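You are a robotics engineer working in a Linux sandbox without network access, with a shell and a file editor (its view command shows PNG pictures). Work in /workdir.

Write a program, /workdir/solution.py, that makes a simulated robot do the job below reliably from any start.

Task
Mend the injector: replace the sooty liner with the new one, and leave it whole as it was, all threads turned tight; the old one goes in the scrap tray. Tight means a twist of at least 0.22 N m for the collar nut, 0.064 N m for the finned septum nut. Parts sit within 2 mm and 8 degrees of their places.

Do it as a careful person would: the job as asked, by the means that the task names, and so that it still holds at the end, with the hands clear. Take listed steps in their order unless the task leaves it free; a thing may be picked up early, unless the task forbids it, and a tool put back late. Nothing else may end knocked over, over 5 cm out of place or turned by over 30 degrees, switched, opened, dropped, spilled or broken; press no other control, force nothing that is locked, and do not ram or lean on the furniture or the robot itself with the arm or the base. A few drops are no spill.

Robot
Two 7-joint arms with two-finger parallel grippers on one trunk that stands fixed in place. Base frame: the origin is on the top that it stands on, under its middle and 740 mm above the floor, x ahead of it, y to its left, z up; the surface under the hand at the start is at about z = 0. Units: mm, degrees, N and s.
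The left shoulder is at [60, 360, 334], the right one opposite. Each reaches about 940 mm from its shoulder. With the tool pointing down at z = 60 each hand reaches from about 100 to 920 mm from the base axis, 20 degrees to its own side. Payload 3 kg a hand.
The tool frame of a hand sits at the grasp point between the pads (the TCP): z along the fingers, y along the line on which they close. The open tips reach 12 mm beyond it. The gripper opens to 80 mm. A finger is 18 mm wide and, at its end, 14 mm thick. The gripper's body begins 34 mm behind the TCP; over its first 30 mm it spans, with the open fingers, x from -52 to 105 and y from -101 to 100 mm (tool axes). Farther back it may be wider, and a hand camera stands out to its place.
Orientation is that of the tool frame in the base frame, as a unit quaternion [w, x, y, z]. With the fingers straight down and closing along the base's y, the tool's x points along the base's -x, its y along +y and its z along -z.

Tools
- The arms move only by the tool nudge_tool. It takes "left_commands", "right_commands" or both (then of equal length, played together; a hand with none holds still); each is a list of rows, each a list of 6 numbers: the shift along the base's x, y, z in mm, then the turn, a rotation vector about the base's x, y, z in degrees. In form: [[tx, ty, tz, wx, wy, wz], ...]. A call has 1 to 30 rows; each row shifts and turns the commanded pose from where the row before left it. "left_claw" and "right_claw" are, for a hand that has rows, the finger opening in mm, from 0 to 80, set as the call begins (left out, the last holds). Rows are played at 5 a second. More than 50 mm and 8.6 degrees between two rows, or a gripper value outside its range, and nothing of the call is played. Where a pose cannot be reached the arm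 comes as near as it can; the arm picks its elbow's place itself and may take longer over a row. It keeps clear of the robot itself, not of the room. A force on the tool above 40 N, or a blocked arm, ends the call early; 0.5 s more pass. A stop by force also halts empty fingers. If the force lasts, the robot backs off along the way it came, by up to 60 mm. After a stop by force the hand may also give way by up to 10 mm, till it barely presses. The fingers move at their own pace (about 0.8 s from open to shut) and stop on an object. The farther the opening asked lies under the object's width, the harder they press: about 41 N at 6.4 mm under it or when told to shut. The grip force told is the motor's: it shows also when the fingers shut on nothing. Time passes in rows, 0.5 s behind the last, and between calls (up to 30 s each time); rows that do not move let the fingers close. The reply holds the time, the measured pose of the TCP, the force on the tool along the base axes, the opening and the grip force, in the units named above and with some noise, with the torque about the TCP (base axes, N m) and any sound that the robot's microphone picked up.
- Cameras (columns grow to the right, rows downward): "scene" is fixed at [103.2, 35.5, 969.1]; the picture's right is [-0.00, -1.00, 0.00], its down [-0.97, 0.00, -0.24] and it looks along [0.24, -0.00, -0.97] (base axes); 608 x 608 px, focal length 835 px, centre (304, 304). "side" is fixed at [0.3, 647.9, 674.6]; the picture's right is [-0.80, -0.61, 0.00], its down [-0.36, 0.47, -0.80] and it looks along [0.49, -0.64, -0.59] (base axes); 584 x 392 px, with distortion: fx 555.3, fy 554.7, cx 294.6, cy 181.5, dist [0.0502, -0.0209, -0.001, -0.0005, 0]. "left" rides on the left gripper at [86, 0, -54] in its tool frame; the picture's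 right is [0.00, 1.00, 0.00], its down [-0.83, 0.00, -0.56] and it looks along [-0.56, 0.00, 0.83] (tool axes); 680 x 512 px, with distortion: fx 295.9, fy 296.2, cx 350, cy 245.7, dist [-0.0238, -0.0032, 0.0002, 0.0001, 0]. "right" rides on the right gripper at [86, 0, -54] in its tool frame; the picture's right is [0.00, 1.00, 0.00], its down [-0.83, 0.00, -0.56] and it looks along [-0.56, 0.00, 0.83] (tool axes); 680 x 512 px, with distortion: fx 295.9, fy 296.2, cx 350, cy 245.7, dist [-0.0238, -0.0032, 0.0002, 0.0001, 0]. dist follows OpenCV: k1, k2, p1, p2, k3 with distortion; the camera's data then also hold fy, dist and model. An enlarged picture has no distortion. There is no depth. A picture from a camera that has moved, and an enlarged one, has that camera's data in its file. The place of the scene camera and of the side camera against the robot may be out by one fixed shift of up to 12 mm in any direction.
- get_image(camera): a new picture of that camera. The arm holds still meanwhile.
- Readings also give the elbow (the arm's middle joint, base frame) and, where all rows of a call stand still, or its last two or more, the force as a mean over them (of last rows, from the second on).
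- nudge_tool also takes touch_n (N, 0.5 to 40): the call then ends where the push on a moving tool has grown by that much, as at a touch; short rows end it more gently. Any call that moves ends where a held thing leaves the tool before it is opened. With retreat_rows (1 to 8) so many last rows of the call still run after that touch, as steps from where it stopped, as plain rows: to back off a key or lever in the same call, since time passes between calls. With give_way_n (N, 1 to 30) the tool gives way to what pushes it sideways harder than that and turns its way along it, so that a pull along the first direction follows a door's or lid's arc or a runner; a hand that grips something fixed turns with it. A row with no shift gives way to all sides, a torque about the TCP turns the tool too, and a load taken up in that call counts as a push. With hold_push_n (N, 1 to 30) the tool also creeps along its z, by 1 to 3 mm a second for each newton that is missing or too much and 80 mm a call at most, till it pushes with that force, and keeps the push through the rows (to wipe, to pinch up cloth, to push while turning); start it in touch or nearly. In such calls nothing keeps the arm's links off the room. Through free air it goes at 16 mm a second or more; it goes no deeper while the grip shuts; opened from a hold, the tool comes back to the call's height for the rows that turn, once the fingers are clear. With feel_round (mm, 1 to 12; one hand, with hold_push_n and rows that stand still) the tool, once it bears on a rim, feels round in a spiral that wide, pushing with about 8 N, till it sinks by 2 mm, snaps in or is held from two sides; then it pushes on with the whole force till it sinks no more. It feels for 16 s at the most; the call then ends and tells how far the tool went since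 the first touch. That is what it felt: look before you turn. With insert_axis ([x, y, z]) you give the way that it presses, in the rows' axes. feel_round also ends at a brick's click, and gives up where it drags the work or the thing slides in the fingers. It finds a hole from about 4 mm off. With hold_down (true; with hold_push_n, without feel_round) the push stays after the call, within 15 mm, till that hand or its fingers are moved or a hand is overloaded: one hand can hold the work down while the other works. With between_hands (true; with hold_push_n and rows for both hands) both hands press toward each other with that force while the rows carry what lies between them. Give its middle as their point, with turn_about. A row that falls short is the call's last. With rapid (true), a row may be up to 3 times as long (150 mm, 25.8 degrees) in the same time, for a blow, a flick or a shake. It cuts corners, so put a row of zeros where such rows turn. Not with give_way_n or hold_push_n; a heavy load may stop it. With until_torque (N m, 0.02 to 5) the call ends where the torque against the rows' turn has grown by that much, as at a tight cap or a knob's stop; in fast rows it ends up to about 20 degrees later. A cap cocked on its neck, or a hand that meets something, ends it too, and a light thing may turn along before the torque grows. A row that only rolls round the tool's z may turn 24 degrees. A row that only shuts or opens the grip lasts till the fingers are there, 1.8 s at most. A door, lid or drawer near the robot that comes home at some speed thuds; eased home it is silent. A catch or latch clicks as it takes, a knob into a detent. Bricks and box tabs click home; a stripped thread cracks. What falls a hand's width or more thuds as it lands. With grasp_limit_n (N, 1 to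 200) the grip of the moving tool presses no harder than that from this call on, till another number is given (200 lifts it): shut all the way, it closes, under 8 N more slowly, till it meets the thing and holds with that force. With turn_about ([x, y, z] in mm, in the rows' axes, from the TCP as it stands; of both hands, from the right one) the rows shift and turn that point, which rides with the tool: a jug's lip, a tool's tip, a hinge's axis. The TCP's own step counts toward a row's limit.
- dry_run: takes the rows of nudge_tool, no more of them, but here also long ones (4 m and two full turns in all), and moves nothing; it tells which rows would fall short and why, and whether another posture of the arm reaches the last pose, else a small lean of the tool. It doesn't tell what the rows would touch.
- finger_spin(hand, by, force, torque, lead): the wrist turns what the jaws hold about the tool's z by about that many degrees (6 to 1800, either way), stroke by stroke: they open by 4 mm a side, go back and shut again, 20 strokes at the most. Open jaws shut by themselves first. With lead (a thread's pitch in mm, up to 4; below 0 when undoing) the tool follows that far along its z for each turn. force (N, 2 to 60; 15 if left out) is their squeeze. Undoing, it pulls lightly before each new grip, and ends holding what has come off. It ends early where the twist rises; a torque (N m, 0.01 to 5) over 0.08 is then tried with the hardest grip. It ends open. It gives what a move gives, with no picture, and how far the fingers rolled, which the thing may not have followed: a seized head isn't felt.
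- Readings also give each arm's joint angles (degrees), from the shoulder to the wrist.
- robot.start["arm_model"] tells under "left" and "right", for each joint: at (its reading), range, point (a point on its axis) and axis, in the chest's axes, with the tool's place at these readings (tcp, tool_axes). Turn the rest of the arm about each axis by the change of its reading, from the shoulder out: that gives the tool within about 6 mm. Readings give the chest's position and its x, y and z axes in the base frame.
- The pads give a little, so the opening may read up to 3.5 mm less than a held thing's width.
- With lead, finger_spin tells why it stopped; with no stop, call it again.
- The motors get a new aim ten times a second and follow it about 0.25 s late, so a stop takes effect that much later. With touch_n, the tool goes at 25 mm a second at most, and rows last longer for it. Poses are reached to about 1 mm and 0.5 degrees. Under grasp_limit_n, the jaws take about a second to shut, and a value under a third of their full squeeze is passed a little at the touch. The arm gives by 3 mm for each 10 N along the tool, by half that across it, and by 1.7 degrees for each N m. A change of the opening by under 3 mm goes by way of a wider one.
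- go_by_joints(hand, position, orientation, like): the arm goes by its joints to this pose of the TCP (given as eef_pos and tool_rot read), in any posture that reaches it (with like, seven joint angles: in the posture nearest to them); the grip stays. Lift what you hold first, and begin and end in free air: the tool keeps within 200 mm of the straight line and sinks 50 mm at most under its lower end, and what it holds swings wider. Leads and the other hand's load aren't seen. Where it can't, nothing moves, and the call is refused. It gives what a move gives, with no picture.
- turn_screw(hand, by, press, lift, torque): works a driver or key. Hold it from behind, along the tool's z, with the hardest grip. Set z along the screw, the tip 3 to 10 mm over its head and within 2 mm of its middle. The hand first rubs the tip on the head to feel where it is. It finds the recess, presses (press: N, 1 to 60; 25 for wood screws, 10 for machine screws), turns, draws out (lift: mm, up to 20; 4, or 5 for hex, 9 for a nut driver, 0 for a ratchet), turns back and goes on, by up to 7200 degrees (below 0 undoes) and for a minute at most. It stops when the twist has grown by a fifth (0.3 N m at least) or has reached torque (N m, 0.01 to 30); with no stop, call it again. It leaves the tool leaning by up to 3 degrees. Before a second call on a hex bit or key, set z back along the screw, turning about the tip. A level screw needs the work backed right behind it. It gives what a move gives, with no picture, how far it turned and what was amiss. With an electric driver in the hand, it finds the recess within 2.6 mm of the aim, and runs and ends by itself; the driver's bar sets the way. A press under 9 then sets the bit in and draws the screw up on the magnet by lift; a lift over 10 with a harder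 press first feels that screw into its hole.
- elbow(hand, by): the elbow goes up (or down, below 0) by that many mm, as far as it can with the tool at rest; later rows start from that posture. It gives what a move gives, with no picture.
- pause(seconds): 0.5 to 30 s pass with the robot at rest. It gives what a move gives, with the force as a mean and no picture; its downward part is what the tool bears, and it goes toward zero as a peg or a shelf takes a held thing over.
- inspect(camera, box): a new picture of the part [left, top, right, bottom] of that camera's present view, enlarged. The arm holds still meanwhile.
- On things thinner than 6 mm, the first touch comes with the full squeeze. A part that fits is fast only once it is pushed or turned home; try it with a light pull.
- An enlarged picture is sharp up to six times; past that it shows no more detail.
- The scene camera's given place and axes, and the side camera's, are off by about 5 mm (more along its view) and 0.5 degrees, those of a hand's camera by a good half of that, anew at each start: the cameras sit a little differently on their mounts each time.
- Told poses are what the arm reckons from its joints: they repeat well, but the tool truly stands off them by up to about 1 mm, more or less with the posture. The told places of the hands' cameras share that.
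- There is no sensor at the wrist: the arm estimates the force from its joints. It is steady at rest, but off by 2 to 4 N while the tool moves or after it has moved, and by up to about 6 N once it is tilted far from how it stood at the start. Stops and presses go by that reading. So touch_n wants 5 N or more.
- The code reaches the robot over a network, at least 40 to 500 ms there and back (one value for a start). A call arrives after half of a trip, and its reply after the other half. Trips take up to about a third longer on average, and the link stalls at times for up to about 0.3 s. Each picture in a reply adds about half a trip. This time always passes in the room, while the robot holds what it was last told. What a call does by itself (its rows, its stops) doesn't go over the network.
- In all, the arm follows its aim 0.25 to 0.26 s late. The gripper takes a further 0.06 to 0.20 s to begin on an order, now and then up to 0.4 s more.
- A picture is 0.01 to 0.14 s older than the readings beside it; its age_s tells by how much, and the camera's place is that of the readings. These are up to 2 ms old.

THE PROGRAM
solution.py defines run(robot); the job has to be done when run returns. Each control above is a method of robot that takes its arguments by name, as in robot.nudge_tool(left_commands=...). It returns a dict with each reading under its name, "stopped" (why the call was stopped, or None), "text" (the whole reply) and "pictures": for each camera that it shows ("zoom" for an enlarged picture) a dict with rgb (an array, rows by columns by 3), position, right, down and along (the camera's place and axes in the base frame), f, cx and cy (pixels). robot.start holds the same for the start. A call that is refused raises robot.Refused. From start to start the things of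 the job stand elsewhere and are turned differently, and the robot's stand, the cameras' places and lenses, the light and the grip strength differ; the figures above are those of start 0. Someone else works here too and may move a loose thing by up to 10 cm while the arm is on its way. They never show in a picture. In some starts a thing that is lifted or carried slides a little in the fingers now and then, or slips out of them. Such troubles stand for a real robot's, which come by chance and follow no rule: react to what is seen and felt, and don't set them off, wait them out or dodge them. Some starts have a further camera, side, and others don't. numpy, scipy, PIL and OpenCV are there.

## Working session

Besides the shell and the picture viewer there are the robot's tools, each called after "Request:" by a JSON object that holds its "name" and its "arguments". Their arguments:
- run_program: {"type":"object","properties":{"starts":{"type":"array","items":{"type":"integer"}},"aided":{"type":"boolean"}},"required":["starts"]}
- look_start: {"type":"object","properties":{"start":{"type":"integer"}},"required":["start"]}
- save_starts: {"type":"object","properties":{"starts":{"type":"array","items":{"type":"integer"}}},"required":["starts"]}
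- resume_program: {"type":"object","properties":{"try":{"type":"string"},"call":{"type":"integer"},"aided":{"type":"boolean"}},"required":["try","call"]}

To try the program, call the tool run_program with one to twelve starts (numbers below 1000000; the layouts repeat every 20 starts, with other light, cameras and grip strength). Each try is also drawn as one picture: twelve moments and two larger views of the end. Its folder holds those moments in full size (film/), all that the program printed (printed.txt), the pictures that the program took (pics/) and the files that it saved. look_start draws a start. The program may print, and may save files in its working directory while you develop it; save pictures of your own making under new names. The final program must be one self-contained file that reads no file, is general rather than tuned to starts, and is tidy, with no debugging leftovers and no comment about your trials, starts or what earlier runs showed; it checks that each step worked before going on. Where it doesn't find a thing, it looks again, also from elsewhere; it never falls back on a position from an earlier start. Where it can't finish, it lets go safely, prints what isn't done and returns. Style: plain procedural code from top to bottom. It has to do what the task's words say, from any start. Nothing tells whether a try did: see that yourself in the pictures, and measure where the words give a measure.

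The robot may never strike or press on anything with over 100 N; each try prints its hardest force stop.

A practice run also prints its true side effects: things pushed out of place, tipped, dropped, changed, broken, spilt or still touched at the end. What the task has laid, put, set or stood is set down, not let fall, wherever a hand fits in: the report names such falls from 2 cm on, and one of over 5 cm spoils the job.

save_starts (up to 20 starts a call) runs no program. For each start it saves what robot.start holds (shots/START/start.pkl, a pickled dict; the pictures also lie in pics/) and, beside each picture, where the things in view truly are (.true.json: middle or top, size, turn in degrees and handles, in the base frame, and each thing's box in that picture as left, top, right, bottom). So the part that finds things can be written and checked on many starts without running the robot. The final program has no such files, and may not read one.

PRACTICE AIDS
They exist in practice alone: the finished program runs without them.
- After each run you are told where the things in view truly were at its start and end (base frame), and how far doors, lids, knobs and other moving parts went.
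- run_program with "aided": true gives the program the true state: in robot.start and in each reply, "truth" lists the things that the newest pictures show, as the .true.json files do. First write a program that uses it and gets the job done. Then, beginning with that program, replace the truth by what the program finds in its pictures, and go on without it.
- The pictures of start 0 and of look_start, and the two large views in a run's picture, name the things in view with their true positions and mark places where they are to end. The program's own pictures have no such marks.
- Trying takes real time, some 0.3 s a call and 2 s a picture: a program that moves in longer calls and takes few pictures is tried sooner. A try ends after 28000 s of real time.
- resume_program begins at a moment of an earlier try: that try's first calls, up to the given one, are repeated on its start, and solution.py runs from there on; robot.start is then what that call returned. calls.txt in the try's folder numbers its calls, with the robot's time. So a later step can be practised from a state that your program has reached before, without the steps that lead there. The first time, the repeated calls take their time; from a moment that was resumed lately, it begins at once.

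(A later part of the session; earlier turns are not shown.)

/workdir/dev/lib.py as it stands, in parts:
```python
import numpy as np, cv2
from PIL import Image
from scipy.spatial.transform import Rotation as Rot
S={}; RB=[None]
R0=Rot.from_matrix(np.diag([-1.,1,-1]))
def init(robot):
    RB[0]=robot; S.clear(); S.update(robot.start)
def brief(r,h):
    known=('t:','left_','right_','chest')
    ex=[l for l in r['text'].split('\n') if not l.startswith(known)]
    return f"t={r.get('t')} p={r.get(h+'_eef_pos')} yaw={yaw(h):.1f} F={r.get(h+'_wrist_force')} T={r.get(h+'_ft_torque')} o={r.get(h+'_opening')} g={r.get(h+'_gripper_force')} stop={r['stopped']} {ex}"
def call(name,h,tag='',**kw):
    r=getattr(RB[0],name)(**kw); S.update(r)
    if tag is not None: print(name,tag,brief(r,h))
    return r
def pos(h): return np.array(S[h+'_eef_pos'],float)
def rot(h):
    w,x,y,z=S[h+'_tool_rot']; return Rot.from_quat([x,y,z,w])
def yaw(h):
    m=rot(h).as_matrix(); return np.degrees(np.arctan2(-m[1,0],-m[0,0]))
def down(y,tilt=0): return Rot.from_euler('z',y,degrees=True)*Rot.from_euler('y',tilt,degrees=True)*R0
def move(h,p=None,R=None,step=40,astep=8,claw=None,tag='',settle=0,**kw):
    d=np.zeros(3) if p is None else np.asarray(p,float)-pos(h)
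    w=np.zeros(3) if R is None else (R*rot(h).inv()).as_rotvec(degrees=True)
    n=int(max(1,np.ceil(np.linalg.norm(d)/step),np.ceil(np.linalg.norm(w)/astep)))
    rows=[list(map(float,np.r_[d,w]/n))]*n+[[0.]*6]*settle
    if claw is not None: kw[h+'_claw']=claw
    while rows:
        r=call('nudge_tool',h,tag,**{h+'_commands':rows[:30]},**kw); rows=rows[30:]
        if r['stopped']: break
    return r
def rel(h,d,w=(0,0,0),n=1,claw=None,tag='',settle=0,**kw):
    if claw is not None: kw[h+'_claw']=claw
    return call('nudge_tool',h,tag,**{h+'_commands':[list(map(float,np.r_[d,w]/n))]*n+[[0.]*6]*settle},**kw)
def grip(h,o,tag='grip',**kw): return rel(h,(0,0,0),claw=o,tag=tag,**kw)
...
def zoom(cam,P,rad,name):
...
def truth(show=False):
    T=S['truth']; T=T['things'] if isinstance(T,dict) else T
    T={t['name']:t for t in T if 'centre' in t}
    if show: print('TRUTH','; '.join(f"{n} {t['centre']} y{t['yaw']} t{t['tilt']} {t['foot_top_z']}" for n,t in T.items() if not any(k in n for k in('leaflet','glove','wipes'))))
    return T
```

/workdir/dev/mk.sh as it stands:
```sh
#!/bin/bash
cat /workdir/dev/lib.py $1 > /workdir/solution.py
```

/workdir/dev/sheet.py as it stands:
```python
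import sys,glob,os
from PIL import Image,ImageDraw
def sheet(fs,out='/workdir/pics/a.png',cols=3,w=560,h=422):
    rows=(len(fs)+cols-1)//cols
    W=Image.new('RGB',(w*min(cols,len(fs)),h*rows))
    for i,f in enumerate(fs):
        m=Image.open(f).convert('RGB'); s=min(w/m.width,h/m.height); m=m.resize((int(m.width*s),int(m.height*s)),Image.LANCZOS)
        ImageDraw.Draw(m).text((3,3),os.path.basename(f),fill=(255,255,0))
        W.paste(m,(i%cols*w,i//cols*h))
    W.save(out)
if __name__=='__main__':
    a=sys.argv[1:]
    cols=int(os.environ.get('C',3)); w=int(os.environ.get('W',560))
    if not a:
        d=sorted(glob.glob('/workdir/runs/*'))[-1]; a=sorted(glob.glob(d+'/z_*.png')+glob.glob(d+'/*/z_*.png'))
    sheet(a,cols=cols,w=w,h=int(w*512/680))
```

View /workdir/pics/a.png

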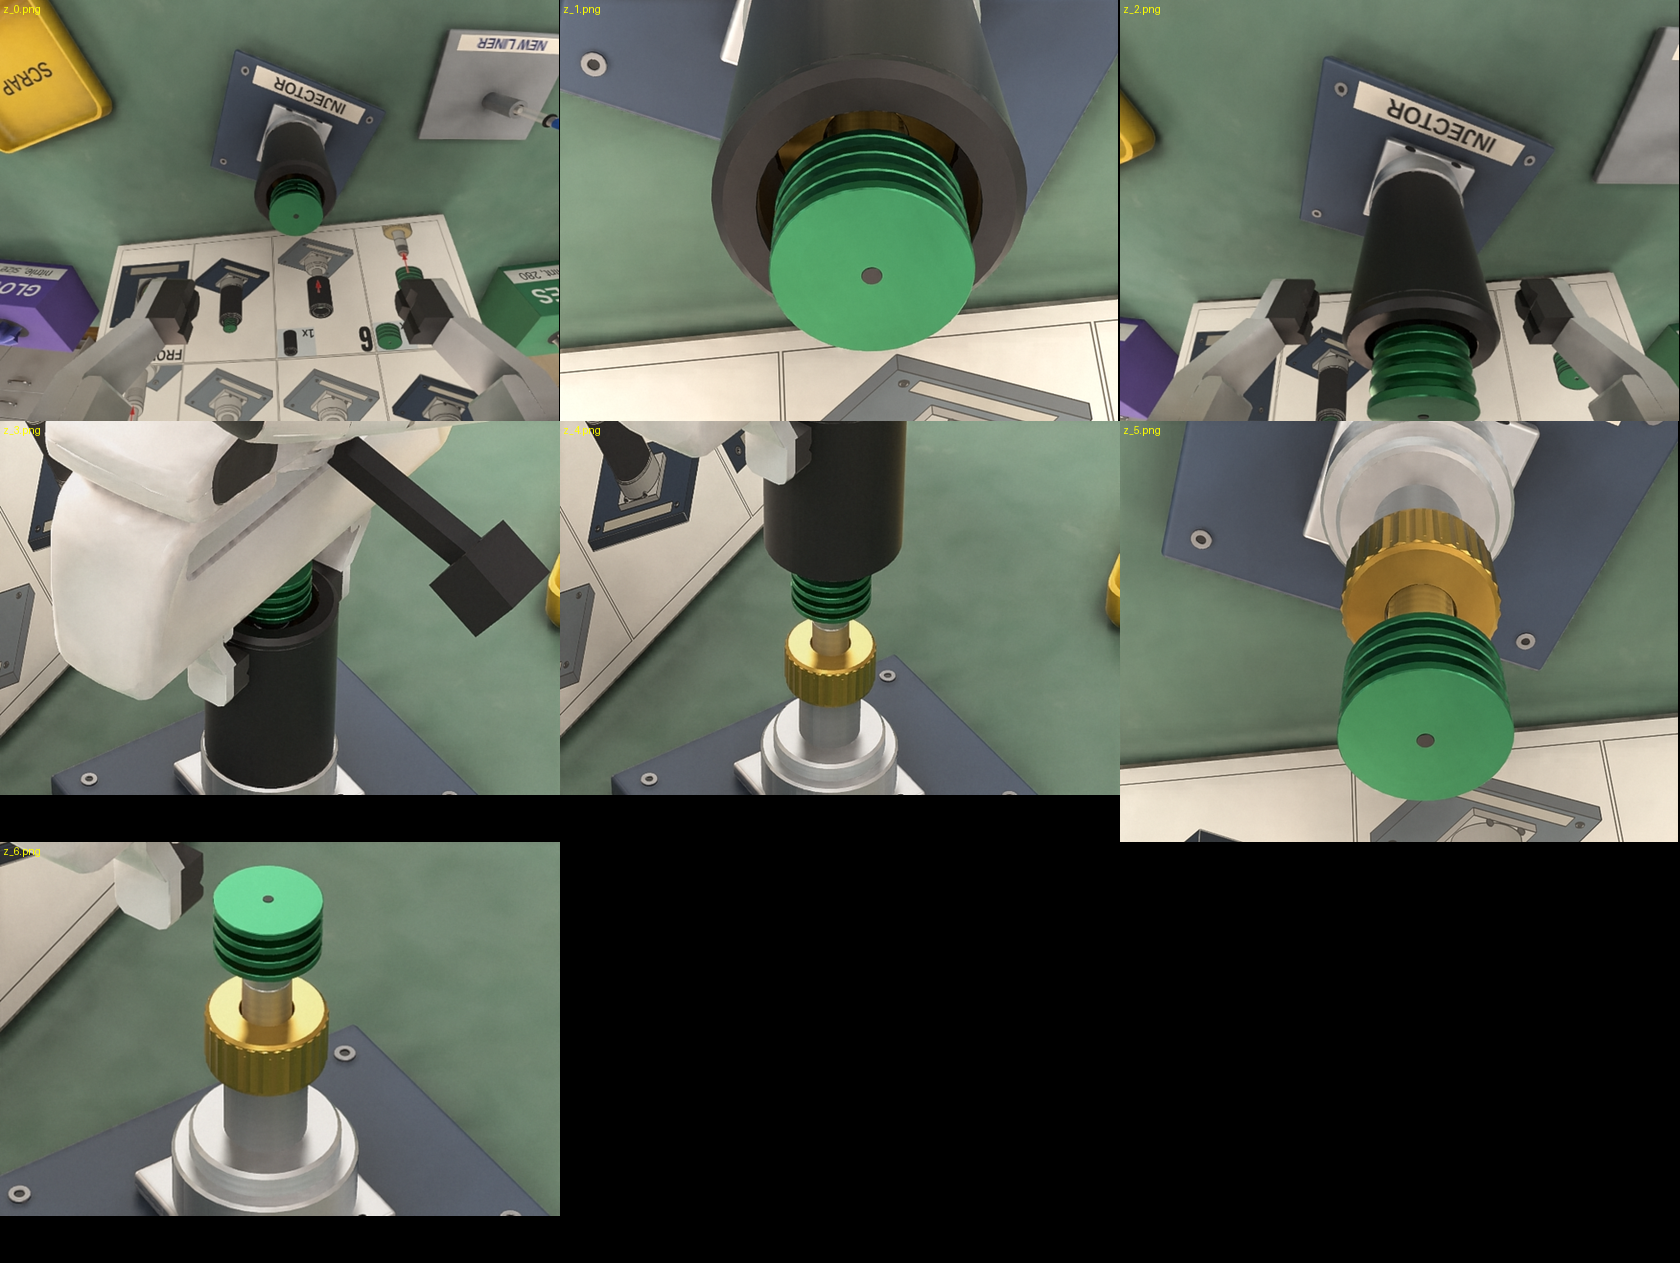

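```bash
cd /workdir; python3 - <<'E'
s=open('dev/lib.py').read()
s=s.replace("ex=[l for l in r['text'].split('\\n') if not l.startswith(known)]","ex=[l for l in r['text'].split('\\n') if not l.startswith(known) and 'joints allow' not in l and l!=r['stopped']]")
s=s.replace("stop={r['stopped']} {ex}\"","{('STOP:'+r['stopped'][:160]) if r['stopped'] else ''} {ex or ''}\"")
s=s.replace("print(name,tag,","print(name[:5],tag,")
open('dev/lib.py','w').write(s)
E
cat > dev/e2.py <<'E'
def run(robot):
    init(robot); h='left'; c=np.array([385.,111,0])
    call('pause',h,seconds=0.5)
    move(h,c+[0,0,126],down(0),step=20,tag='down',claw=44)
    zoom(h,c+[0,0,120],32,'0')
    r=call('finger_spin',h,hand=h,by=-360,lead=-1.5,force=20); print({k:v for k,v in r.items() if not k.startswith(('left','right','chest','text','truth'))})
    zoom('side',c+[0,0,110],40,'1'); truth(True)
    for k in range(4):
        r=call('finger_spin',h,hand=h,by=-360,lead=-1.5,force=20)
        zoom('side',c+[0,0,110],40,'2%d'%k); truth(True)
        if S[h+'_gripper_force']>3: break
E
dev/mk.sh dev/e2.py; tail -3 runs/003_start0/calls.txt; grep heard runs/003_start0/printed.txt | cut -c 150-
```

```text
22 31.8 s nudge_tool
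23 32.0 s inspect
24 32.5 s inspect
 about the tool's z of: [290.0, -80.0]", 'heard: pop']
```

Request:
{"name": "resume_program", "arguments": {"try": "003_start0", "call": 24, "aided": true}}

```text
start 0: the program ran to its end; ended at 207 s after 14 calls; force stops 0; side effects: none; picture: runs/004_start0/film.png
truly, at the start (base frame, mm): injector base middle [385.0, 111.0, 42.0], turned -110.0 degrees; liner middle [348.0, 290.0, 47.0], turned -90.0 degrees; injector head middle [385.0, 111.0, 102.0], turned -110.0 degrees; collar nut middle [385.0, 111.0, 83.0], turned -110.0 degrees; finned septum nut middle [385.0, 111.0, 123.0], turned -110.0 degrees; heat guard middle [385.0, 111.0, 77.0], turned -110.0 degrees; scrap tray top [327.0, -129.0, 4.0], turned -74.0 degrees; injector leaflet middle [601.0, 98.0, 133.0], turned -83.0 degrees; purple glove carton middle [630.0, -285.0, 35.0], turned -96.0 degrees; green wipes box middle [630.0, 485.0, 40.0], turned -82.0 degrees; new liner stand middle [340.0, 290.0, 21.0], turned -90.0 degrees; scrap tray middle [327.0, -129.0, 11.0], turned -74.0 degrees
truly, at the end (base frame, mm): injector base middle [385.0, 111.0, 42.0], turned -110.0 degrees; liner middle [348.0, 290.0, 47.0], turned -90.0 degrees; injector head middle [385.0, 111.0, 102.0], turned -110.0 degrees; collar nut middle [385.0, 111.0, 83.0], turned -110.0 degrees; finned septum nut middle [385.0, 111.0, 128.0], turned -111.0 degrees; heat guard middle [229.0, 60.0, 37.0], turned -110.0 degrees; scrap tray top [327.0, -129.0, 4.0], turned -74.0 degrees; injector leaflet middle [601.0, 98.0, 133.0], turned -83.0 degrees; new liner stand middle [340.0, 290.0, 21.0], turned -90.0 degrees; scrap tray middle [327.0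, -129.0, 11.0], turned -74.0 degrees; purple glove carton middle [630.0, -285.0, 35.0], turned -96.0 degrees
7.0, -129.0, 11.0] y-74.0 t0 [0.0, 22.0]
finge  t=103.4 p=[385.4, 111.7, 128.6] yaw=0.5 F=[-1.0, 0.8, 0.2] T=[-0.08, -0.24, -0.21] o=44.9 g=0.1  ['fingers rolled: -360.0', 'strokes: 3']
TRUTH injector base [385.0, 111.0, 42.0] y-110.0 t0 [0.0, 84.0]; liner [348.0, 290.0, 47.0] y-90.0 t0 [8.0, 87.0]; injector head [385.0, 111.0, 102.0] y-110.0 t0 [80.0, 124.0]; collar nut [385.0, 111.0, 83.0] y-110.0 t0 [74.0, 92.0]; finned septum nut [385.0, 111.0, 125.0] y-110.0 t0 [116.0, 133.0]; heat guard [229.0, 60.0, 37.0] y-110.0 t0 [0.0, 74.0]; new liner stand [340.0, 290.0, 21.0] y-90.0 t0 [0.0, 42.0]; scrap tray [327.0, -129.0, 11.0] y-74.0 t0 [0.0, 22.0]
finge  t=138.9 p=[385.8, 111.6, 129.6] yaw=-0.0 F=[0.2, 2.2, 0.7] T=[-0.01, 0.04, -0.18] o=45.1 g=0.2  ['fingers rolled: -360.0', 'strokes: 3']
TRUTH injector base [385.0, 111.0, 42.0] y-110.0 t0 [0.0, 84.0]; liner [348.0, 290.0, 47.0] y-90.0 t0 [8.0, 87.0]; injector head [385.0, 111.0, 102.0] y-110.0 t0 [80.0, 124.0]; collar nut [385.0, 111.0, 83.0] y-110.0 t0 [74.0, 92.0]; finned septum nut [385.0, 111.0, 126.0] y-111.0 t0 [117.0, 134.0]; heat guard [229.0, 60.0, 37.0] y-110.0 t0 [0.0, 74.0]; new liner stand [340.0, 290.0, 21.0] y-90.0 t0 [0.0, 42.0]; scrap tray [327.0, -129.0, 11.0] y-74.0 t0 [0.0, 22.0]
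finge  t=172.9 p=[385.2, 111.7, 130.5] yaw=0.5 F=[-0.5, 0.6, -0.5] T=[-0.11, -0.21, 0.06] o=45.1 g=0.1  ['fingers rolled: -360.0', 'strokes: 3']
TRUTH injector base [385.0, 111.0, 42.0] y-110.0 t0 [0.0, 84.0]; liner [348.0, 290.0, 47.0] y-90.0 t0 [8.0, 87.0]; injector head [385.0, 111.0, 102.0] y-110.0 t0 [80.0, 124.0]; collar nut [385.0, 111.0, 83.0] y-110.0 t0 [74.0, 92.0]; finned septum nut [385.0, 111.0, 127.0] y-110.0 t0 [118.0, 135.0]; heat guard [229.0, 60.0, 37.0] y-110.0 t0 [0.0, 74.0]; new liner stand [340.0, 290.0, 21.0] y-90.0 t0 [0.0, 42.0]; scrap tray [327.0, -129.0, 11.0] y-74.0 t0 [0.0, 22.0]
finge  t=207.2 p=[385.4, 111.6, 131.4] yaw=0.2 F=[1.5, 1.0, 0.5] T=[0.13, 0.0, -0.07] o=45.1 g=0.0  ['fingers rolled: -360.0', 'strokes: 3']
TRUTH injector base [385.0, 111.0, 42.0] y-110.0 t0 [0.0, 84.0]; liner [348.0, 290.0, 47.0] y-90.0 t0 [8.0, 87.0]; injector head [385.0, 111.0, 102.0] y-110.0 t0 [80.0, 124.0]; collar nut [385.0, 111.0, 83.0] y-110.0 t0 [74.0, 92.0]; finned septum nut [385.0, 111.0, 128.0] y-111.0 t0 [119.0, 136.0]; heat guard [229.0, 60.0, 37.0] y-110.0 t0 [0.0, 74.0]; new liner stand [340.0, 290.0, 21.0] y-90.0 t0 [0.0, 42.0]; scrap tray [327.0, -129.0, 11.0] y-74.0 t0 [0.0, 22.0]
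```

```bash
cd /workdir; python3 - <<'E'
s=open('dev/lib.py').read()
s=s.replace("""if not any(k in n for k in('leaflet','glove','wipes'))""","""if (any(k in n for k in show.split(',')) if isinstance(show,str) else not any(k in n for k in('leaflet','glove','wipes')))""")
open('dev/lib.py','w').write(s)
E
head -5 runs/004_start0/printed.txt | cut -c1-250; cat runs/004_start0/calls.txt | tail -4; python3 dev/sheet.py
```

```text
pause  t=33.8 p=[385.9, 111.6, 170.3] yaw=-0.0 F=[2.0, 1.1, 0.2] T=[0.0, 0.14, -0.14] o=79.6 g=0.0  
nudge down t=35.0 p=[384.5, 110.3, 126.5] yaw=0.1 F=[0.3, 1.8, 1.0] T=[-0.1, -0.19, -0.04] o=58.0 g=0.1  
finge  t=68.8 p=[385.0, 111.7, 127.2] yaw=0.2 F=[0.4, 0.6, 1.1] T=[0.21, -0.12, 0.03] o=44.9 g=0.0  ['fingers rolled: -360.0', 'strokes: 3']
{'stopped': None, 't': 68.8, 'fingers rolled': -360.0, 'strokes': 3, 'pictures': {}}
TRUTH injector base [385.0, 111.0, 42.0] y-110.0 t0 [0.0, 84.0]; liner [348.0, 290.0, 47.0] y-90.0 t0 [8.0, 87.0]; injector head [385.0, 111.0, 102.0] y-110.0 t0 [80.0, 124.0]; collar nut [385.0, 111.0, 83.0] y-110.0 t0 [74.0, 92.0]; finned septum nu
35 172.9 s finger_spin
36 173.0 s inspect
37 207.2 s finger_spin
38 207.3 s inspect
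```

View /workdir/pics/a.png

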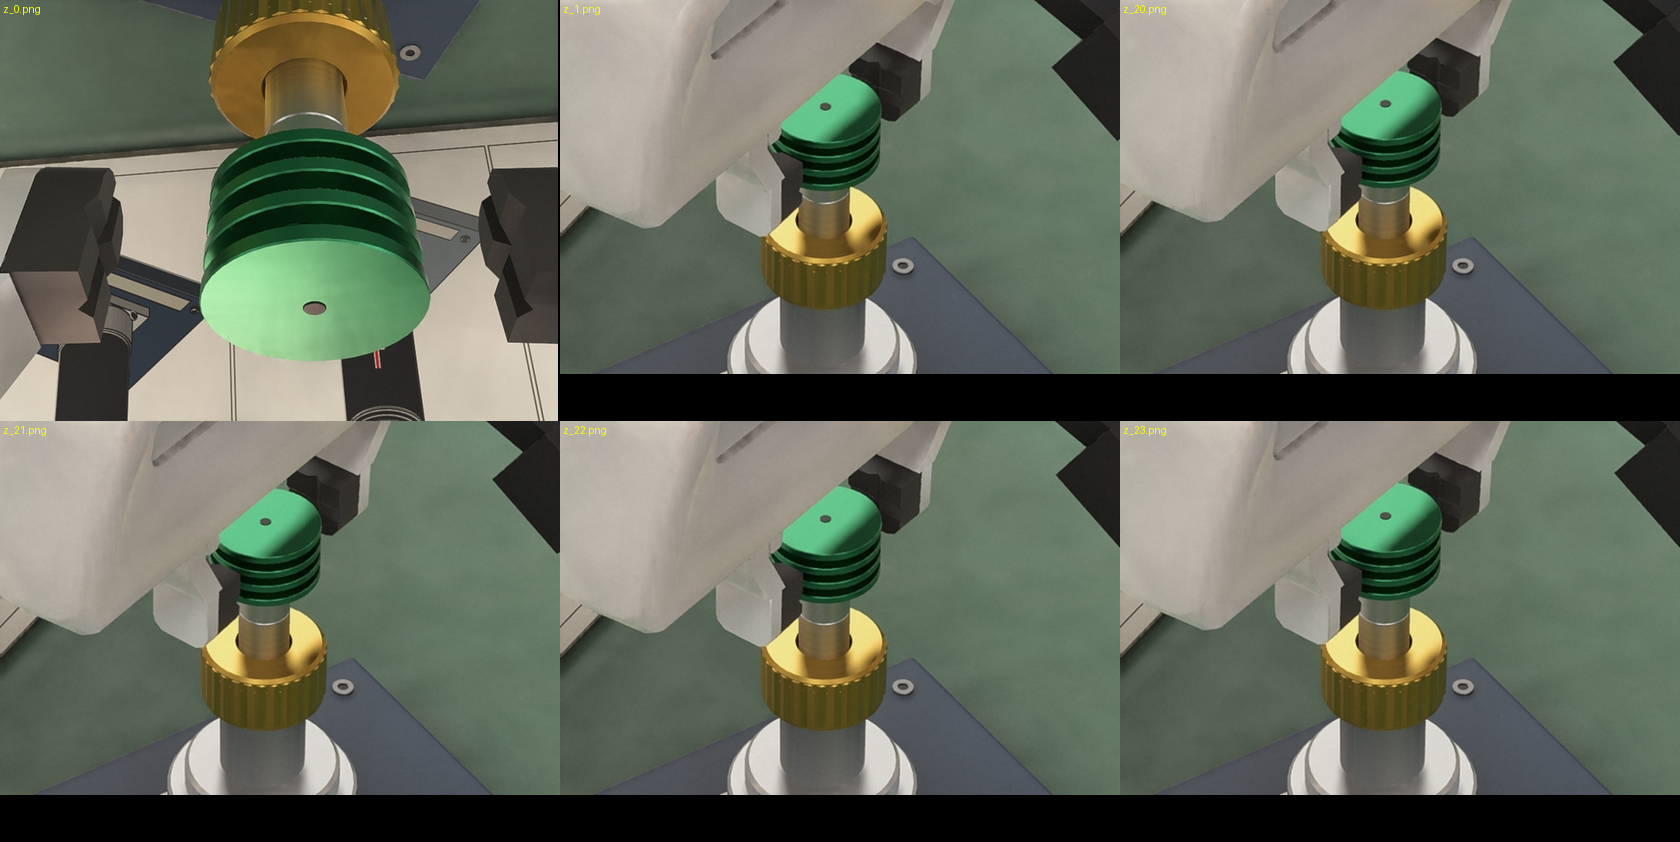

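```bash
cd /workdir; cat > dev/e3.py <<'E'
import time
def run(robot):
    init(robot); h='left'; c=np.array([385.,111,0]); t0=time.time()
    call('pause',h,seconds=0.5)
    r=call('finger_spin',h,hand=h,by=-1800,lead=-1.0,force=20); print('wall',time.time()-t0)
    zoom('side',c+[0,0,110],40,'1'); truth('septum')
    if S[h+'_gripper_force']<3: return
    rel(h,(0,0,25),n=4,tag='lift')
    zoom('side',c+[0,0,110],40,'2'); truth('septum')
    move(h,[250,160,170],down(0),tag='away')
    move(h,[250,160,28],tag='lower')
    rel(h,(0,0,-20),n=20,touch_n=6,tag='touch')
    grip(h,50)
    rel(h,(0,0,150),n=4,tag='up')
    move(h,c+[0,0,160],down(0),tag='look')
    zoom(h,c+[0,0,105],30,'3')
    move(h,c+[0,0,95],down(0),step=20,tag='down')
    zoom(h,c+[0,0,100],35,'4')
    r=call('finger_spin',h,hand=h,by=-360,lead=-1.5,force=40); print('wall',time.time()-t0)
    zoom('side',c+[0,0,100],40,'5'); truth('collar')
E
dev/mk.sh dev/e3.py
```

```text
(no output)
```

Request:
{"name": "resume_program", "arguments": {"try": "004_start0", "call": 38, "aided": true}}

```text
start 0: the program ran to its end; ended at 293 s after 17 calls; force stops 1, the hardest at 40 N; side effects: none; picture: runs/005_start0/film.png
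truly, at the start (base frame, mm): injector base middle [385.0, 111.0, 42.0], turned -110.0 degrees; liner middle [348.0, 290.0, 47.0], turned -90.0 degrees; injector head middle [385.0, 111.0, 102.0], turned -110.0 degrees; collar nut middle [385.0, 111.0, 83.0], turned -110.0 degrees; finned septum nut middle [385.0, 111.0, 123.0], turned -110.0 degrees; heat guard middle [385.0, 111.0, 77.0], turned -110.0 degrees; scrap tray top [327.0, -129.0, 4.0], turned -74.0 degrees; injector leaflet middle [601.0, 98.0, 133.0], turned -83.0 degrees; purple glove carton middle [630.0, -285.0, 35.0], turned -96.0 degrees; green wipes box middle [630.0, 485.0, 40.0], turned -82.0 degrees; new liner stand middle [340.0, 290.0, 21.0], turned -90.0 degrees; scrap tray middle [327.0, -129.0, 11.0], turned -74.0 degrees
truly, at the end (base frame, mm): injector base middle [385.0, 111.0, 42.0], turned -110.0 degrees; liner middle [348.0, 290.0, 47.0], turned -90.0 degrees; injector head middle [385.0, 111.0, 102.0], turned -110.0 degrees; collar nut middle [385.0, 111.0, 84.0], turned -108.0 degrees; finned septum nut middle [250.0, 160.0, 9.0], turned -111.0 degrees; heat guard middle [230.0, 60.0, 37.0], turned -110.0 degrees; scrap tray top [327.0, -129.0, 4.0], turned -74.0 degrees; new liner stand middle [340.0, 290.0, 21.0], turned -90.0 degrees; injector leaflet middle [601.0, 98.0, 133.0], turned -83.0 degrees; scrap tray middle [327.0, -129.0, 11.0], turned -74.0 degrees; purple glove carton middle [630.0, -285.0, 35.0], turned -96.0 degrees
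pause  t=208.6 p=[385.3, 111.7, 130.8] yaw=0.2 F=[1.6, 1.0, 0.5] T=[0.13, 0.01, -0.07] o=45.1 g=0.0  
finge  t=240.8 p=[385.1, 111.7, 136.7] yaw=60.4 F=[-1.5, 0.7, -0.6] T=[0.2, -0.25, -0.24] o=29.0 g=20.3 STOP:it has come off its thread and is still held ['fingers rolled: -420.0', 'strokes: 3', 'stopped: it has come off its thread and is still held']
wall 111.6238968372345
TRUTH finned septum nut [385.0, 111.0, 133.0] y-51.0 t0 [125.0, 142.0]
nudge lift t=242.9 p=[385.0, 111.3, 161.5] yaw=60.4 F=[-0.5, 0.3, -2.0] T=[0.12, -0.13, -0.15] o=29.0 g=20.1  
TRUTH finned septum nut [384.0, 111.0, 158.0] y-51.0 t0 [149.0, 167.0]
nudge away t=246.0 p=[250.4, 160.4, 170.9] yaw=0.2 F=[0.1, 1.1, 0.0] T=[-0.06, -0.08, -0.1] o=29.0 g=20.0  
nudge lower t=248.0 p=[250.6, 159.2, 39.6] yaw=0.2 F=[-1.6, 2.3, -1.7] T=[-0.12, -0.27, 0.02] o=29.0 g=20.1 STOP:stopped in row 4 (left hand): the force on the tool passed its limit at 40 N (the readings are from after the stop); the commanded pose is now the measured one ['stops so far: 1, the hardest at 40 N']
nudge touch t=249.3 p=[250.6, 158.7, 39.3] yaw=0.2 F=[-2.2, 3.1, 1.6] T=[-0.31, -0.32, -0.08] o=29.0 g=20.5 STOP:stopped in row 3 (left hand): the force on the tool changed by as much as was asked; the commanded pose now lies on the row's line, as far along as the tool got ['stops so far: 1, the hardest at 40 N']
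nudge grip t=250.3 p=[250.6, 159.4, 39.8] yaw=0.2 F=[-1.1, 1.7, 0.9] T=[-0.25, -0.26, -0.03] o=49.9 g=0.1  ['stops so far: 1, the hardest at 40 N']
nudge up t=252.3 p=[250.1, 159.6, 188.7] yaw=0.3 F=[0.3, 1.7, -1.3] T=[0.04, -0.06, -0.14] o=49.9 g=0.0  ['stops so far: 1, the hardest at 40 N']
nudge look t=253.8 p=[385.9, 110.7, 160.7] yaw=-0.3 F=[-2.4, 2.6, 0.2] T=[-0.08, -0.32, -0.2] o=49.9 g=0.1  ['stops so far: 1, the hardest at 40 N']
nudge down t=255.7 p=[384.8, 111.2, 94.5] yaw=0.1 F=[-0.5, 2.0, 0.6] T=[-0.04, 0.03, -0.2] o=49.9 g=0.1  ['stops so far: 1, the hardest at 40 N']
finge  t=292.4 p=[385.2, 111.4, 95.9] yaw=-0.2 F=[0.9, 0.2, -0.6] T=[0.14, -0.09, -0.15] o=50.6 g=0.0  ['stops so far: 1, the hardest at 40 N', 'fingers rolled: -360.0', 'strokes: 4']
wall 336.3946781158447
TRUTH collar nut [385.0, 111.0, 84.0] y-108.0 t0 [75.0, 93.0]
```

```bash
cd /workdir; d=$(ls -d runs/* | tail -1); cat $d/printed.txt | cut -c1-250; tail -1 $d/calls.txt; python3 dev/sheet.py
```

```text
pause  t=208.6 p=[385.3, 111.7, 130.8] yaw=0.2 F=[1.6, 1.0, 0.5] T=[0.13, 0.01, -0.07] o=45.1 g=0.0  
finge  t=240.8 p=[385.1, 111.7, 136.7] yaw=60.4 F=[-1.5, 0.7, -0.6] T=[0.2, -0.25, -0.24] o=29.0 g=20.3 STOP:it has come off its thread and is still held ['fingers rolled: -420.0', 'strokes: 3', 'stopped: it has come off its thread and is still held'
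wall 111.6238968372345
TRUTH finned septum nut [385.0, 111.0, 133.0] y-51.0 t0 [125.0, 142.0]
nudge lift t=242.9 p=[385.0, 111.3, 161.5] yaw=60.4 F=[-0.5, 0.3, -2.0] T=[0.12, -0.13, -0.15] o=29.0 g=20.1  
TRUTH finned septum nut [384.0, 111.0, 158.0] y-51.0 t0 [149.0, 167.0]
nudge away t=246.0 p=[250.4, 160.4, 170.9] yaw=0.2 F=[0.1, 1.1, 0.0] T=[-0.06, -0.08, -0.1] o=29.0 g=20.0  
nudge lower t=248.0 p=[250.6, 159.2, 39.6] yaw=0.2 F=[-1.6, 2.3, -1.7] T=[-0.12, -0.27, 0.02] o=29.0 g=20.1 STOP:stopped in row 4 (left hand): the force on the tool passed its limit at 40 N (the readings are from after the stop); the commanded pose i
nudge touch t=249.3 p=[250.6, 158.7, 39.3] yaw=0.2 F=[-2.2, 3.1, 1.6] T=[-0.31, -0.32, -0.08] o=29.0 g=20.5 STOP:stopped in row 3 (left hand): the force on the tool changed by as much as was asked; the commanded pose now lies on the row's line, as fa
nudge grip t=250.3 p=[250.6, 159.4, 39.8] yaw=0.2 F=[-1.1, 1.7, 0.9] T=[-0.25, -0.26, -0.03] o=49.9 g=0.1  ['stops so far: 1, the hardest at 40 N']
nudge up t=252.3 p=[250.1, 159.6, 188.7] yaw=0.3 F=[0.3, 1.7, -1.3] T=[0.04, -0.06, -0.14] o=49.9 g=0.0  ['stops so far: 1, the hardest at 40 N']
nudge look t=253.8 p=[385.9, 110.7, 160.7] yaw=-0.3 F=[-2.4, 2.6, 0.2] T=[-0.08, -0.32, -0.2] o=49.9 g=0.1  ['stops so far: 1, the hardest at 40 N']
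nudge down t=255.7 p=[384.8, 111.2, 94.5] yaw=0.1 F=[-0.5, 2.0, 0.6] T=[-0.04, 0.03, -0.2] o=49.9 g=0.1  ['stops so far: 1, the hardest at 40 N']
finge  t=292.4 p=[385.2, 111.4, 95.9] yaw=-0.2 F=[0.9, 0.2, -0.6] T=[0.14, -0.09, -0.15] o=50.6 g=0.0  ['stops so far: 1, the hardest at 40 N', 'fingers rolled: -360.0', 'strokes: 4']
wall 336.3946781158447
TRUTH collar nut [385.0, 111.0, 84.0] y-108.0 t0 [75.0, 93.0]
55 292.6 s inspect
```

View /workdir/pics/a.png

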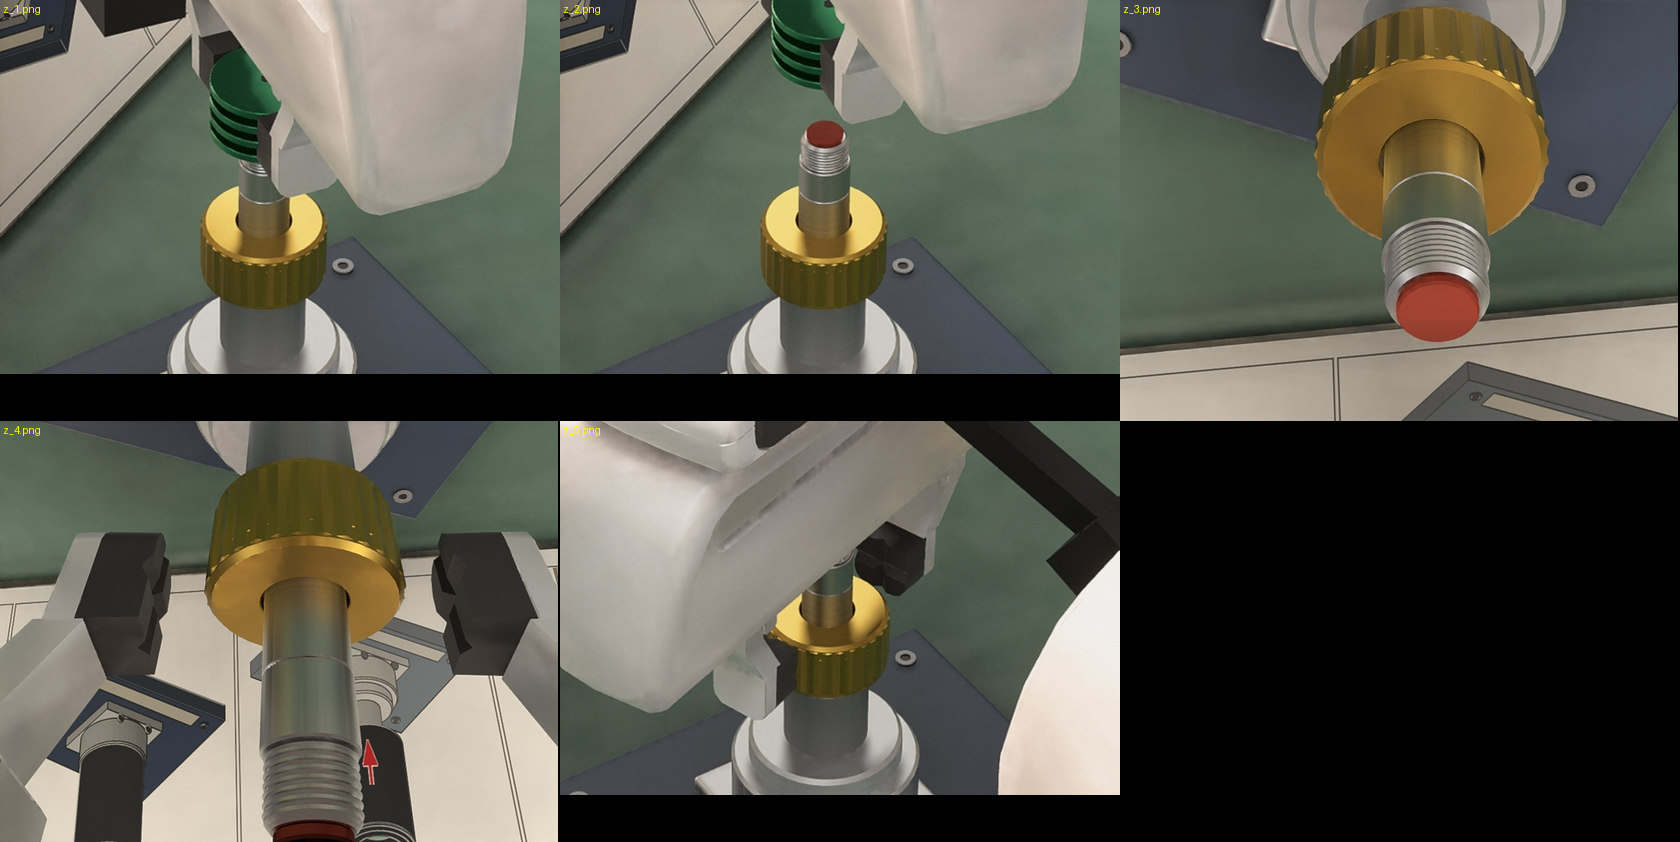

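```bash
cd /workdir
python3 - <<'E'
s=open('dev/lib.py').read()
s=s.replace("import numpy as np, cv2","import numpy as np, cv2, time")
s=s.replace("RB[0]=robot; S.clear(); S.update(robot.start)","RB[0]=robot; S.clear(); S.update(robot.start); S['w0']=time.time()\n    for h in('left','right'): CMD[h]=[pos(h),rot(h)]")
s=s.replace("S={}; RB=[None]","S={}; RB=[None]; CMD={}")
s=s.replace("'joints allow' not in l","'joints allow' not in l and 'stops so far' not in l")
s=s.replace("""return f"t={r.get('t')} p=""","""return f"w={time.time()-S['w0']:.0f} t={r.get('t')} e={np.round(pos(h)-CMD[h][0],1).tolist()} j7={r.get(h+'_joint angles')[6]} p=""")
s=s.replace("r['stopped'][:160]","r['stopped'][:100]")
s=s.replace("""    r=getattr(RB[0],name)(**kw); S.update(r)
""","""    r=getattr(RB[0],name)(**kw); S.update(r)
    for k in('left','right'):
        if k+'_commands' in kw:
            a=np.array(kw[k+'_commands']); p0=CMD[k][0].copy(); CMD[k][0]=p0+a[:,:3].sum(0)
            for w in a[:,3:]: CMD[k][1]=Rot.from_rotvec(w,degrees=True)*CMD[k][1]
            if r['stopped']:
                d=CMD[k][0]-p0
                if "row's line" in r['stopped'] and np.linalg.norm(d)>0: d/=np.linalg.norm(d); CMD[k]=[p0+d*((pos(k)-p0)@d),rot(k)]
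                else: CMD[k]=[pos(k),rot(k)]
    if name not in('nudge_tool','pause'): CMD[h]=[pos(h),rot(h)]
""")
s=s.replace("np.asarray(p,float)-pos(h)","np.asarray(p,float)-CMD[h][0]").replace("(R*rot(h).inv())","(R*CMD[h][1].inv())")
s+='''
def roll(h,a,claw=None,tag='roll',wait=0,step=24,**kw):
    n=int(np.ceil(abs(a)/step)); ax=-CMD[h][1].as_matrix()[:,2]
    if claw is not None: kw[h+'_claw']=claw
    return call('nudge_tool',h,tag,**{h+'_commands':[[0.]*6]*wait+[[0,0,0]+list(map(float,ax*a/n))]*n},**kw)
def j7(h): return S[h+'_joint angles'][6]
'''
open('dev/lib.py','w').write(s)
E
cat > dev/e4.py <<'E'
def run(robot):
    init(robot); h='left'; c=np.array([385.,111,0])
    call('pause',h,seconds=0.5); CMD[h]=[pos(h),down(0)]
    move(h,c+[0,0,103],down(0),step=20,tag='down',claw=46)
    rel(h,(0,0,-10),n=5,touch_n=6,tag='palm')
    zp=pos(h)[2]
    move(h,c+[0,0,zp+1.5],tag='z')
    roll(h,-195-j7(h)); print(S['left_joint angles'])
    for k in range(8):
        grip(h,0,grasp_limit_n=200 if k==0 else 20)
        roll(h,300); print(S['left_joint angles'])
        if k>=3:
            rel(h,(0,0,3),tag='pull',settle=0)
            rel(h,(0,0,-3),tag='back',settle=0)
        zoom('side',c+[0,0,100],45,'a%d'%k); truth('collar')
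        roll(h,-300,claw=44,wait=2)
E
dev/mk.sh dev/e4.py
```

```text
(no output)
```

Request:
{"name": "resume_program", "arguments": {"try": "003_start0", "call": 24, "aided": true}}

```text
start 0: the program ran to its end; ended at 122 s after 48 calls; force stops 0; side effects: none; picture: runs/006_start0/film.png
truly, at the start (base frame, mm): injector base middle [385.0, 111.0, 42.0], turned -110.0 degrees; liner middle [348.0, 290.0, 47.0], turned -90.0 degrees; injector head middle [385.0, 111.0, 102.0], turned -110.0 degrees; collar nut middle [385.0, 111.0, 83.0], turned -110.0 degrees; finned septum nut middle [385.0, 111.0, 123.0], turned -110.0 degrees; heat guard middle [385.0, 111.0, 77.0], turned -110.0 degrees; scrap tray top [327.0, -129.0, 4.0], turned -74.0 degrees; injector leaflet middle [601.0, 98.0, 133.0], turned -83.0 degrees; purple glove carton middle [630.0, -285.0, 35.0], turned -96.0 degrees; green wipes box middle [630.0, 485.0, 40.0], turned -82.0 degrees; new liner stand middle [340.0, 290.0, 21.0], turned -90.0 degrees; scrap tray middle [327.0, -129.0, 11.0], turned -74.0 degrees
truly, at the end (base frame, mm): injector base middle [384.0, 111.0, 42.0], turned -110.0 degrees; liner middle [348.0, 290.0, 47.0], turned -90.0 degrees; injector head middle [384.0, 111.0, 102.0], turned -110.0 degrees; collar nut middle [384.0, 111.0, 87.0], turned 133.0 degrees; finned septum nut middle [384.0, 111.0, 123.0], turned -110.0 degrees; heat guard middle [229.0, 60.0, 37.0], turned -110.0 degrees; scrap tray top [327.0, -129.0, 4.0], turned -74.0 degrees; new liner stand middle [340.0, 290.0, 21.0], turned -90.0 degrees; injector leaflet middle [601.0, 98.0, 133.0], turned -83.0 degrees; scrap tray middle [327.0, -129.0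, 11.0], turned -74.0 degrees; purple glove carton middle [630.0, -285.0, 35.0], turned -96.0 degrees
2, 0.01] o=43.7 g=0.0  
nudge grip w=176 t=91.0 e=[0.2, -0.2, 0.4] j7=-171.8 p=[385.2, 110.8, 99.0] yaw=118.7 F=[0.0, 1.1, -0.9] T=[-0.04, -0.03, 0.02] o=32.7 g=20.6  
nudge roll w=184 t=94.3 e=[0.0, -0.5, 0.4] j7=102.2 p=[385.0, 110.5, 99.0] yaw=59.0 F=[-0.6, 2.8, 2.3] T=[-0.17, 0.06, -0.17] o=32.7 g=20.6  
[14.4, 6.5, 21.7, 154.3, -7.7, 19.7, 102.2]
nudge pull w=187 t=95.2 e=[-0.2, -0.2, -0.8] j7=101.6 p=[384.8, 110.8, 100.8] yaw=58.8 F=[-0.1, 1.3, -1.3] T=[-0.08, 0.02, -0.24] o=32.7 g=20.2  
nudge back w=190 t=96.1 e=[-0.1, -0.4, 0.1] j7=101.9 p=[384.9, 110.6, 98.7] yaw=58.8 F=[-0.6, 2.0, -1.0] T=[-0.09, -0.07, -0.16] o=32.7 g=20.7  
TRUTH collar nut [385.0, 111.0, 87.0] y-106.0 t0 [78.0, 96.0]
nudge roll w=197 t=100.3 e=[0.0, -0.8, 0.0] j7=-172.7 p=[385.0, 110.2, 98.6] yaw=117.9 F=[-2.2, 1.0, -0.4] T=[0.05, -0.34, 0.06] o=43.7 g=0.1  
nudge grip w=200 t=101.8 e=[0.3, -0.7, -0.1] j7=-172.2 p=[385.3, 110.3, 98.5] yaw=118.8 F=[-2.0, 1.6, -0.1] T=[-0.01, -0.32, 0.08] o=32.7 g=19.8  
nudge roll w=209 t=105.0 e=[-0.2, -0.4, 0.1] j7=101.0 p=[384.8, 110.6, 98.7] yaw=58.8 F=[0.0, 1.3, 0.8] T=[0.14, -0.03, 0.06] o=32.7 g=20.4  
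[14.6, 6.4, 21.4, 154.5, -6.6, 19.5, 101.0]
nudge pull w=211 t=105.9 e=[-0.4, -0.1, -0.2] j7=100.4 p=[384.6, 110.9, 101.4] yaw=58.7 F=[0.2, 2.1, -1.1] T=[0.07, 0.03, 0.05] o=32.7 g=20.0  
nudge back w=214 t=106.8 e=[0.0, -0.3, 0.1] j7=100.9 p=[385.0, 110.7, 98.7] yaw=58.7 F=[-0.5, 1.3, -0.3] T=[0.12, -0.09, 0.08] o=32.7 g=20.5  
TRUTH collar nut [385.0, 111.0, 87.0] y-166.0 t0 [78.0, 96.0]
nudge roll w=221 t=111.1 e=[-0.2, -0.7, 0.1] j7=-172.9 p=[384.8, 110.3, 98.7] yaw=118.5 F=[-0.8, 1.6, 0.4] T=[0.01, -0.24, -0.09] o=43.7 g=0.1  
nudge grip w=224 t=112.6 e=[-0.1, 0.1, 0.2] j7=-173.0 p=[384.9, 111.1, 98.8] yaw=118.4 F=[-0.7, 1.1, 0.0] T=[0.05, -0.21, -0.1] o=32.7 g=20.8  
nudge roll w=237 t=115.9 e=[-0.2, -0.2, 0.2] j7=101.8 p=[384.8, 110.8, 98.8] yaw=58.7 F=[1.6, 0.5, -0.9] T=[0.14, 0.04, -0.2] o=32.7 g=20.2  
[15.0, 6.4, 21.1, 154.4, -7.6, 19.7, 101.8]
nudge pull w=240 t=116.8 e=[-0.6, 0.0, -0.7] j7=101.3 p=[384.4, 111.0, 100.9] yaw=58.6 F=[1.5, -0.4, -2.7] T=[0.25, 0.04, -0.2] o=32.7 g=20.5  
nudge back w=243 t=117.6 e=[0.0, -0.2, 0.1] j7=101.6 p=[385.0, 110.8, 98.7] yaw=58.6 F=[0.9, 0.1, 0.3] T=[0.25, 0.03, -0.18] o=32.7 g=20.9  
TRUTH collar nut [384.0, 111.0, 87.0] y133.0 t0 [78.0, 96.0]
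nudge roll w=250 t=121.9 e=[-0.2, -0.4, 0.0] j7=-173.8 p=[384.8, 110.6, 98.6] yaw=118.0 F=[-0.9, 2.1, -0.7] T=[-0.09, -0.01, 0.02] o=43.7 g=0.1
```

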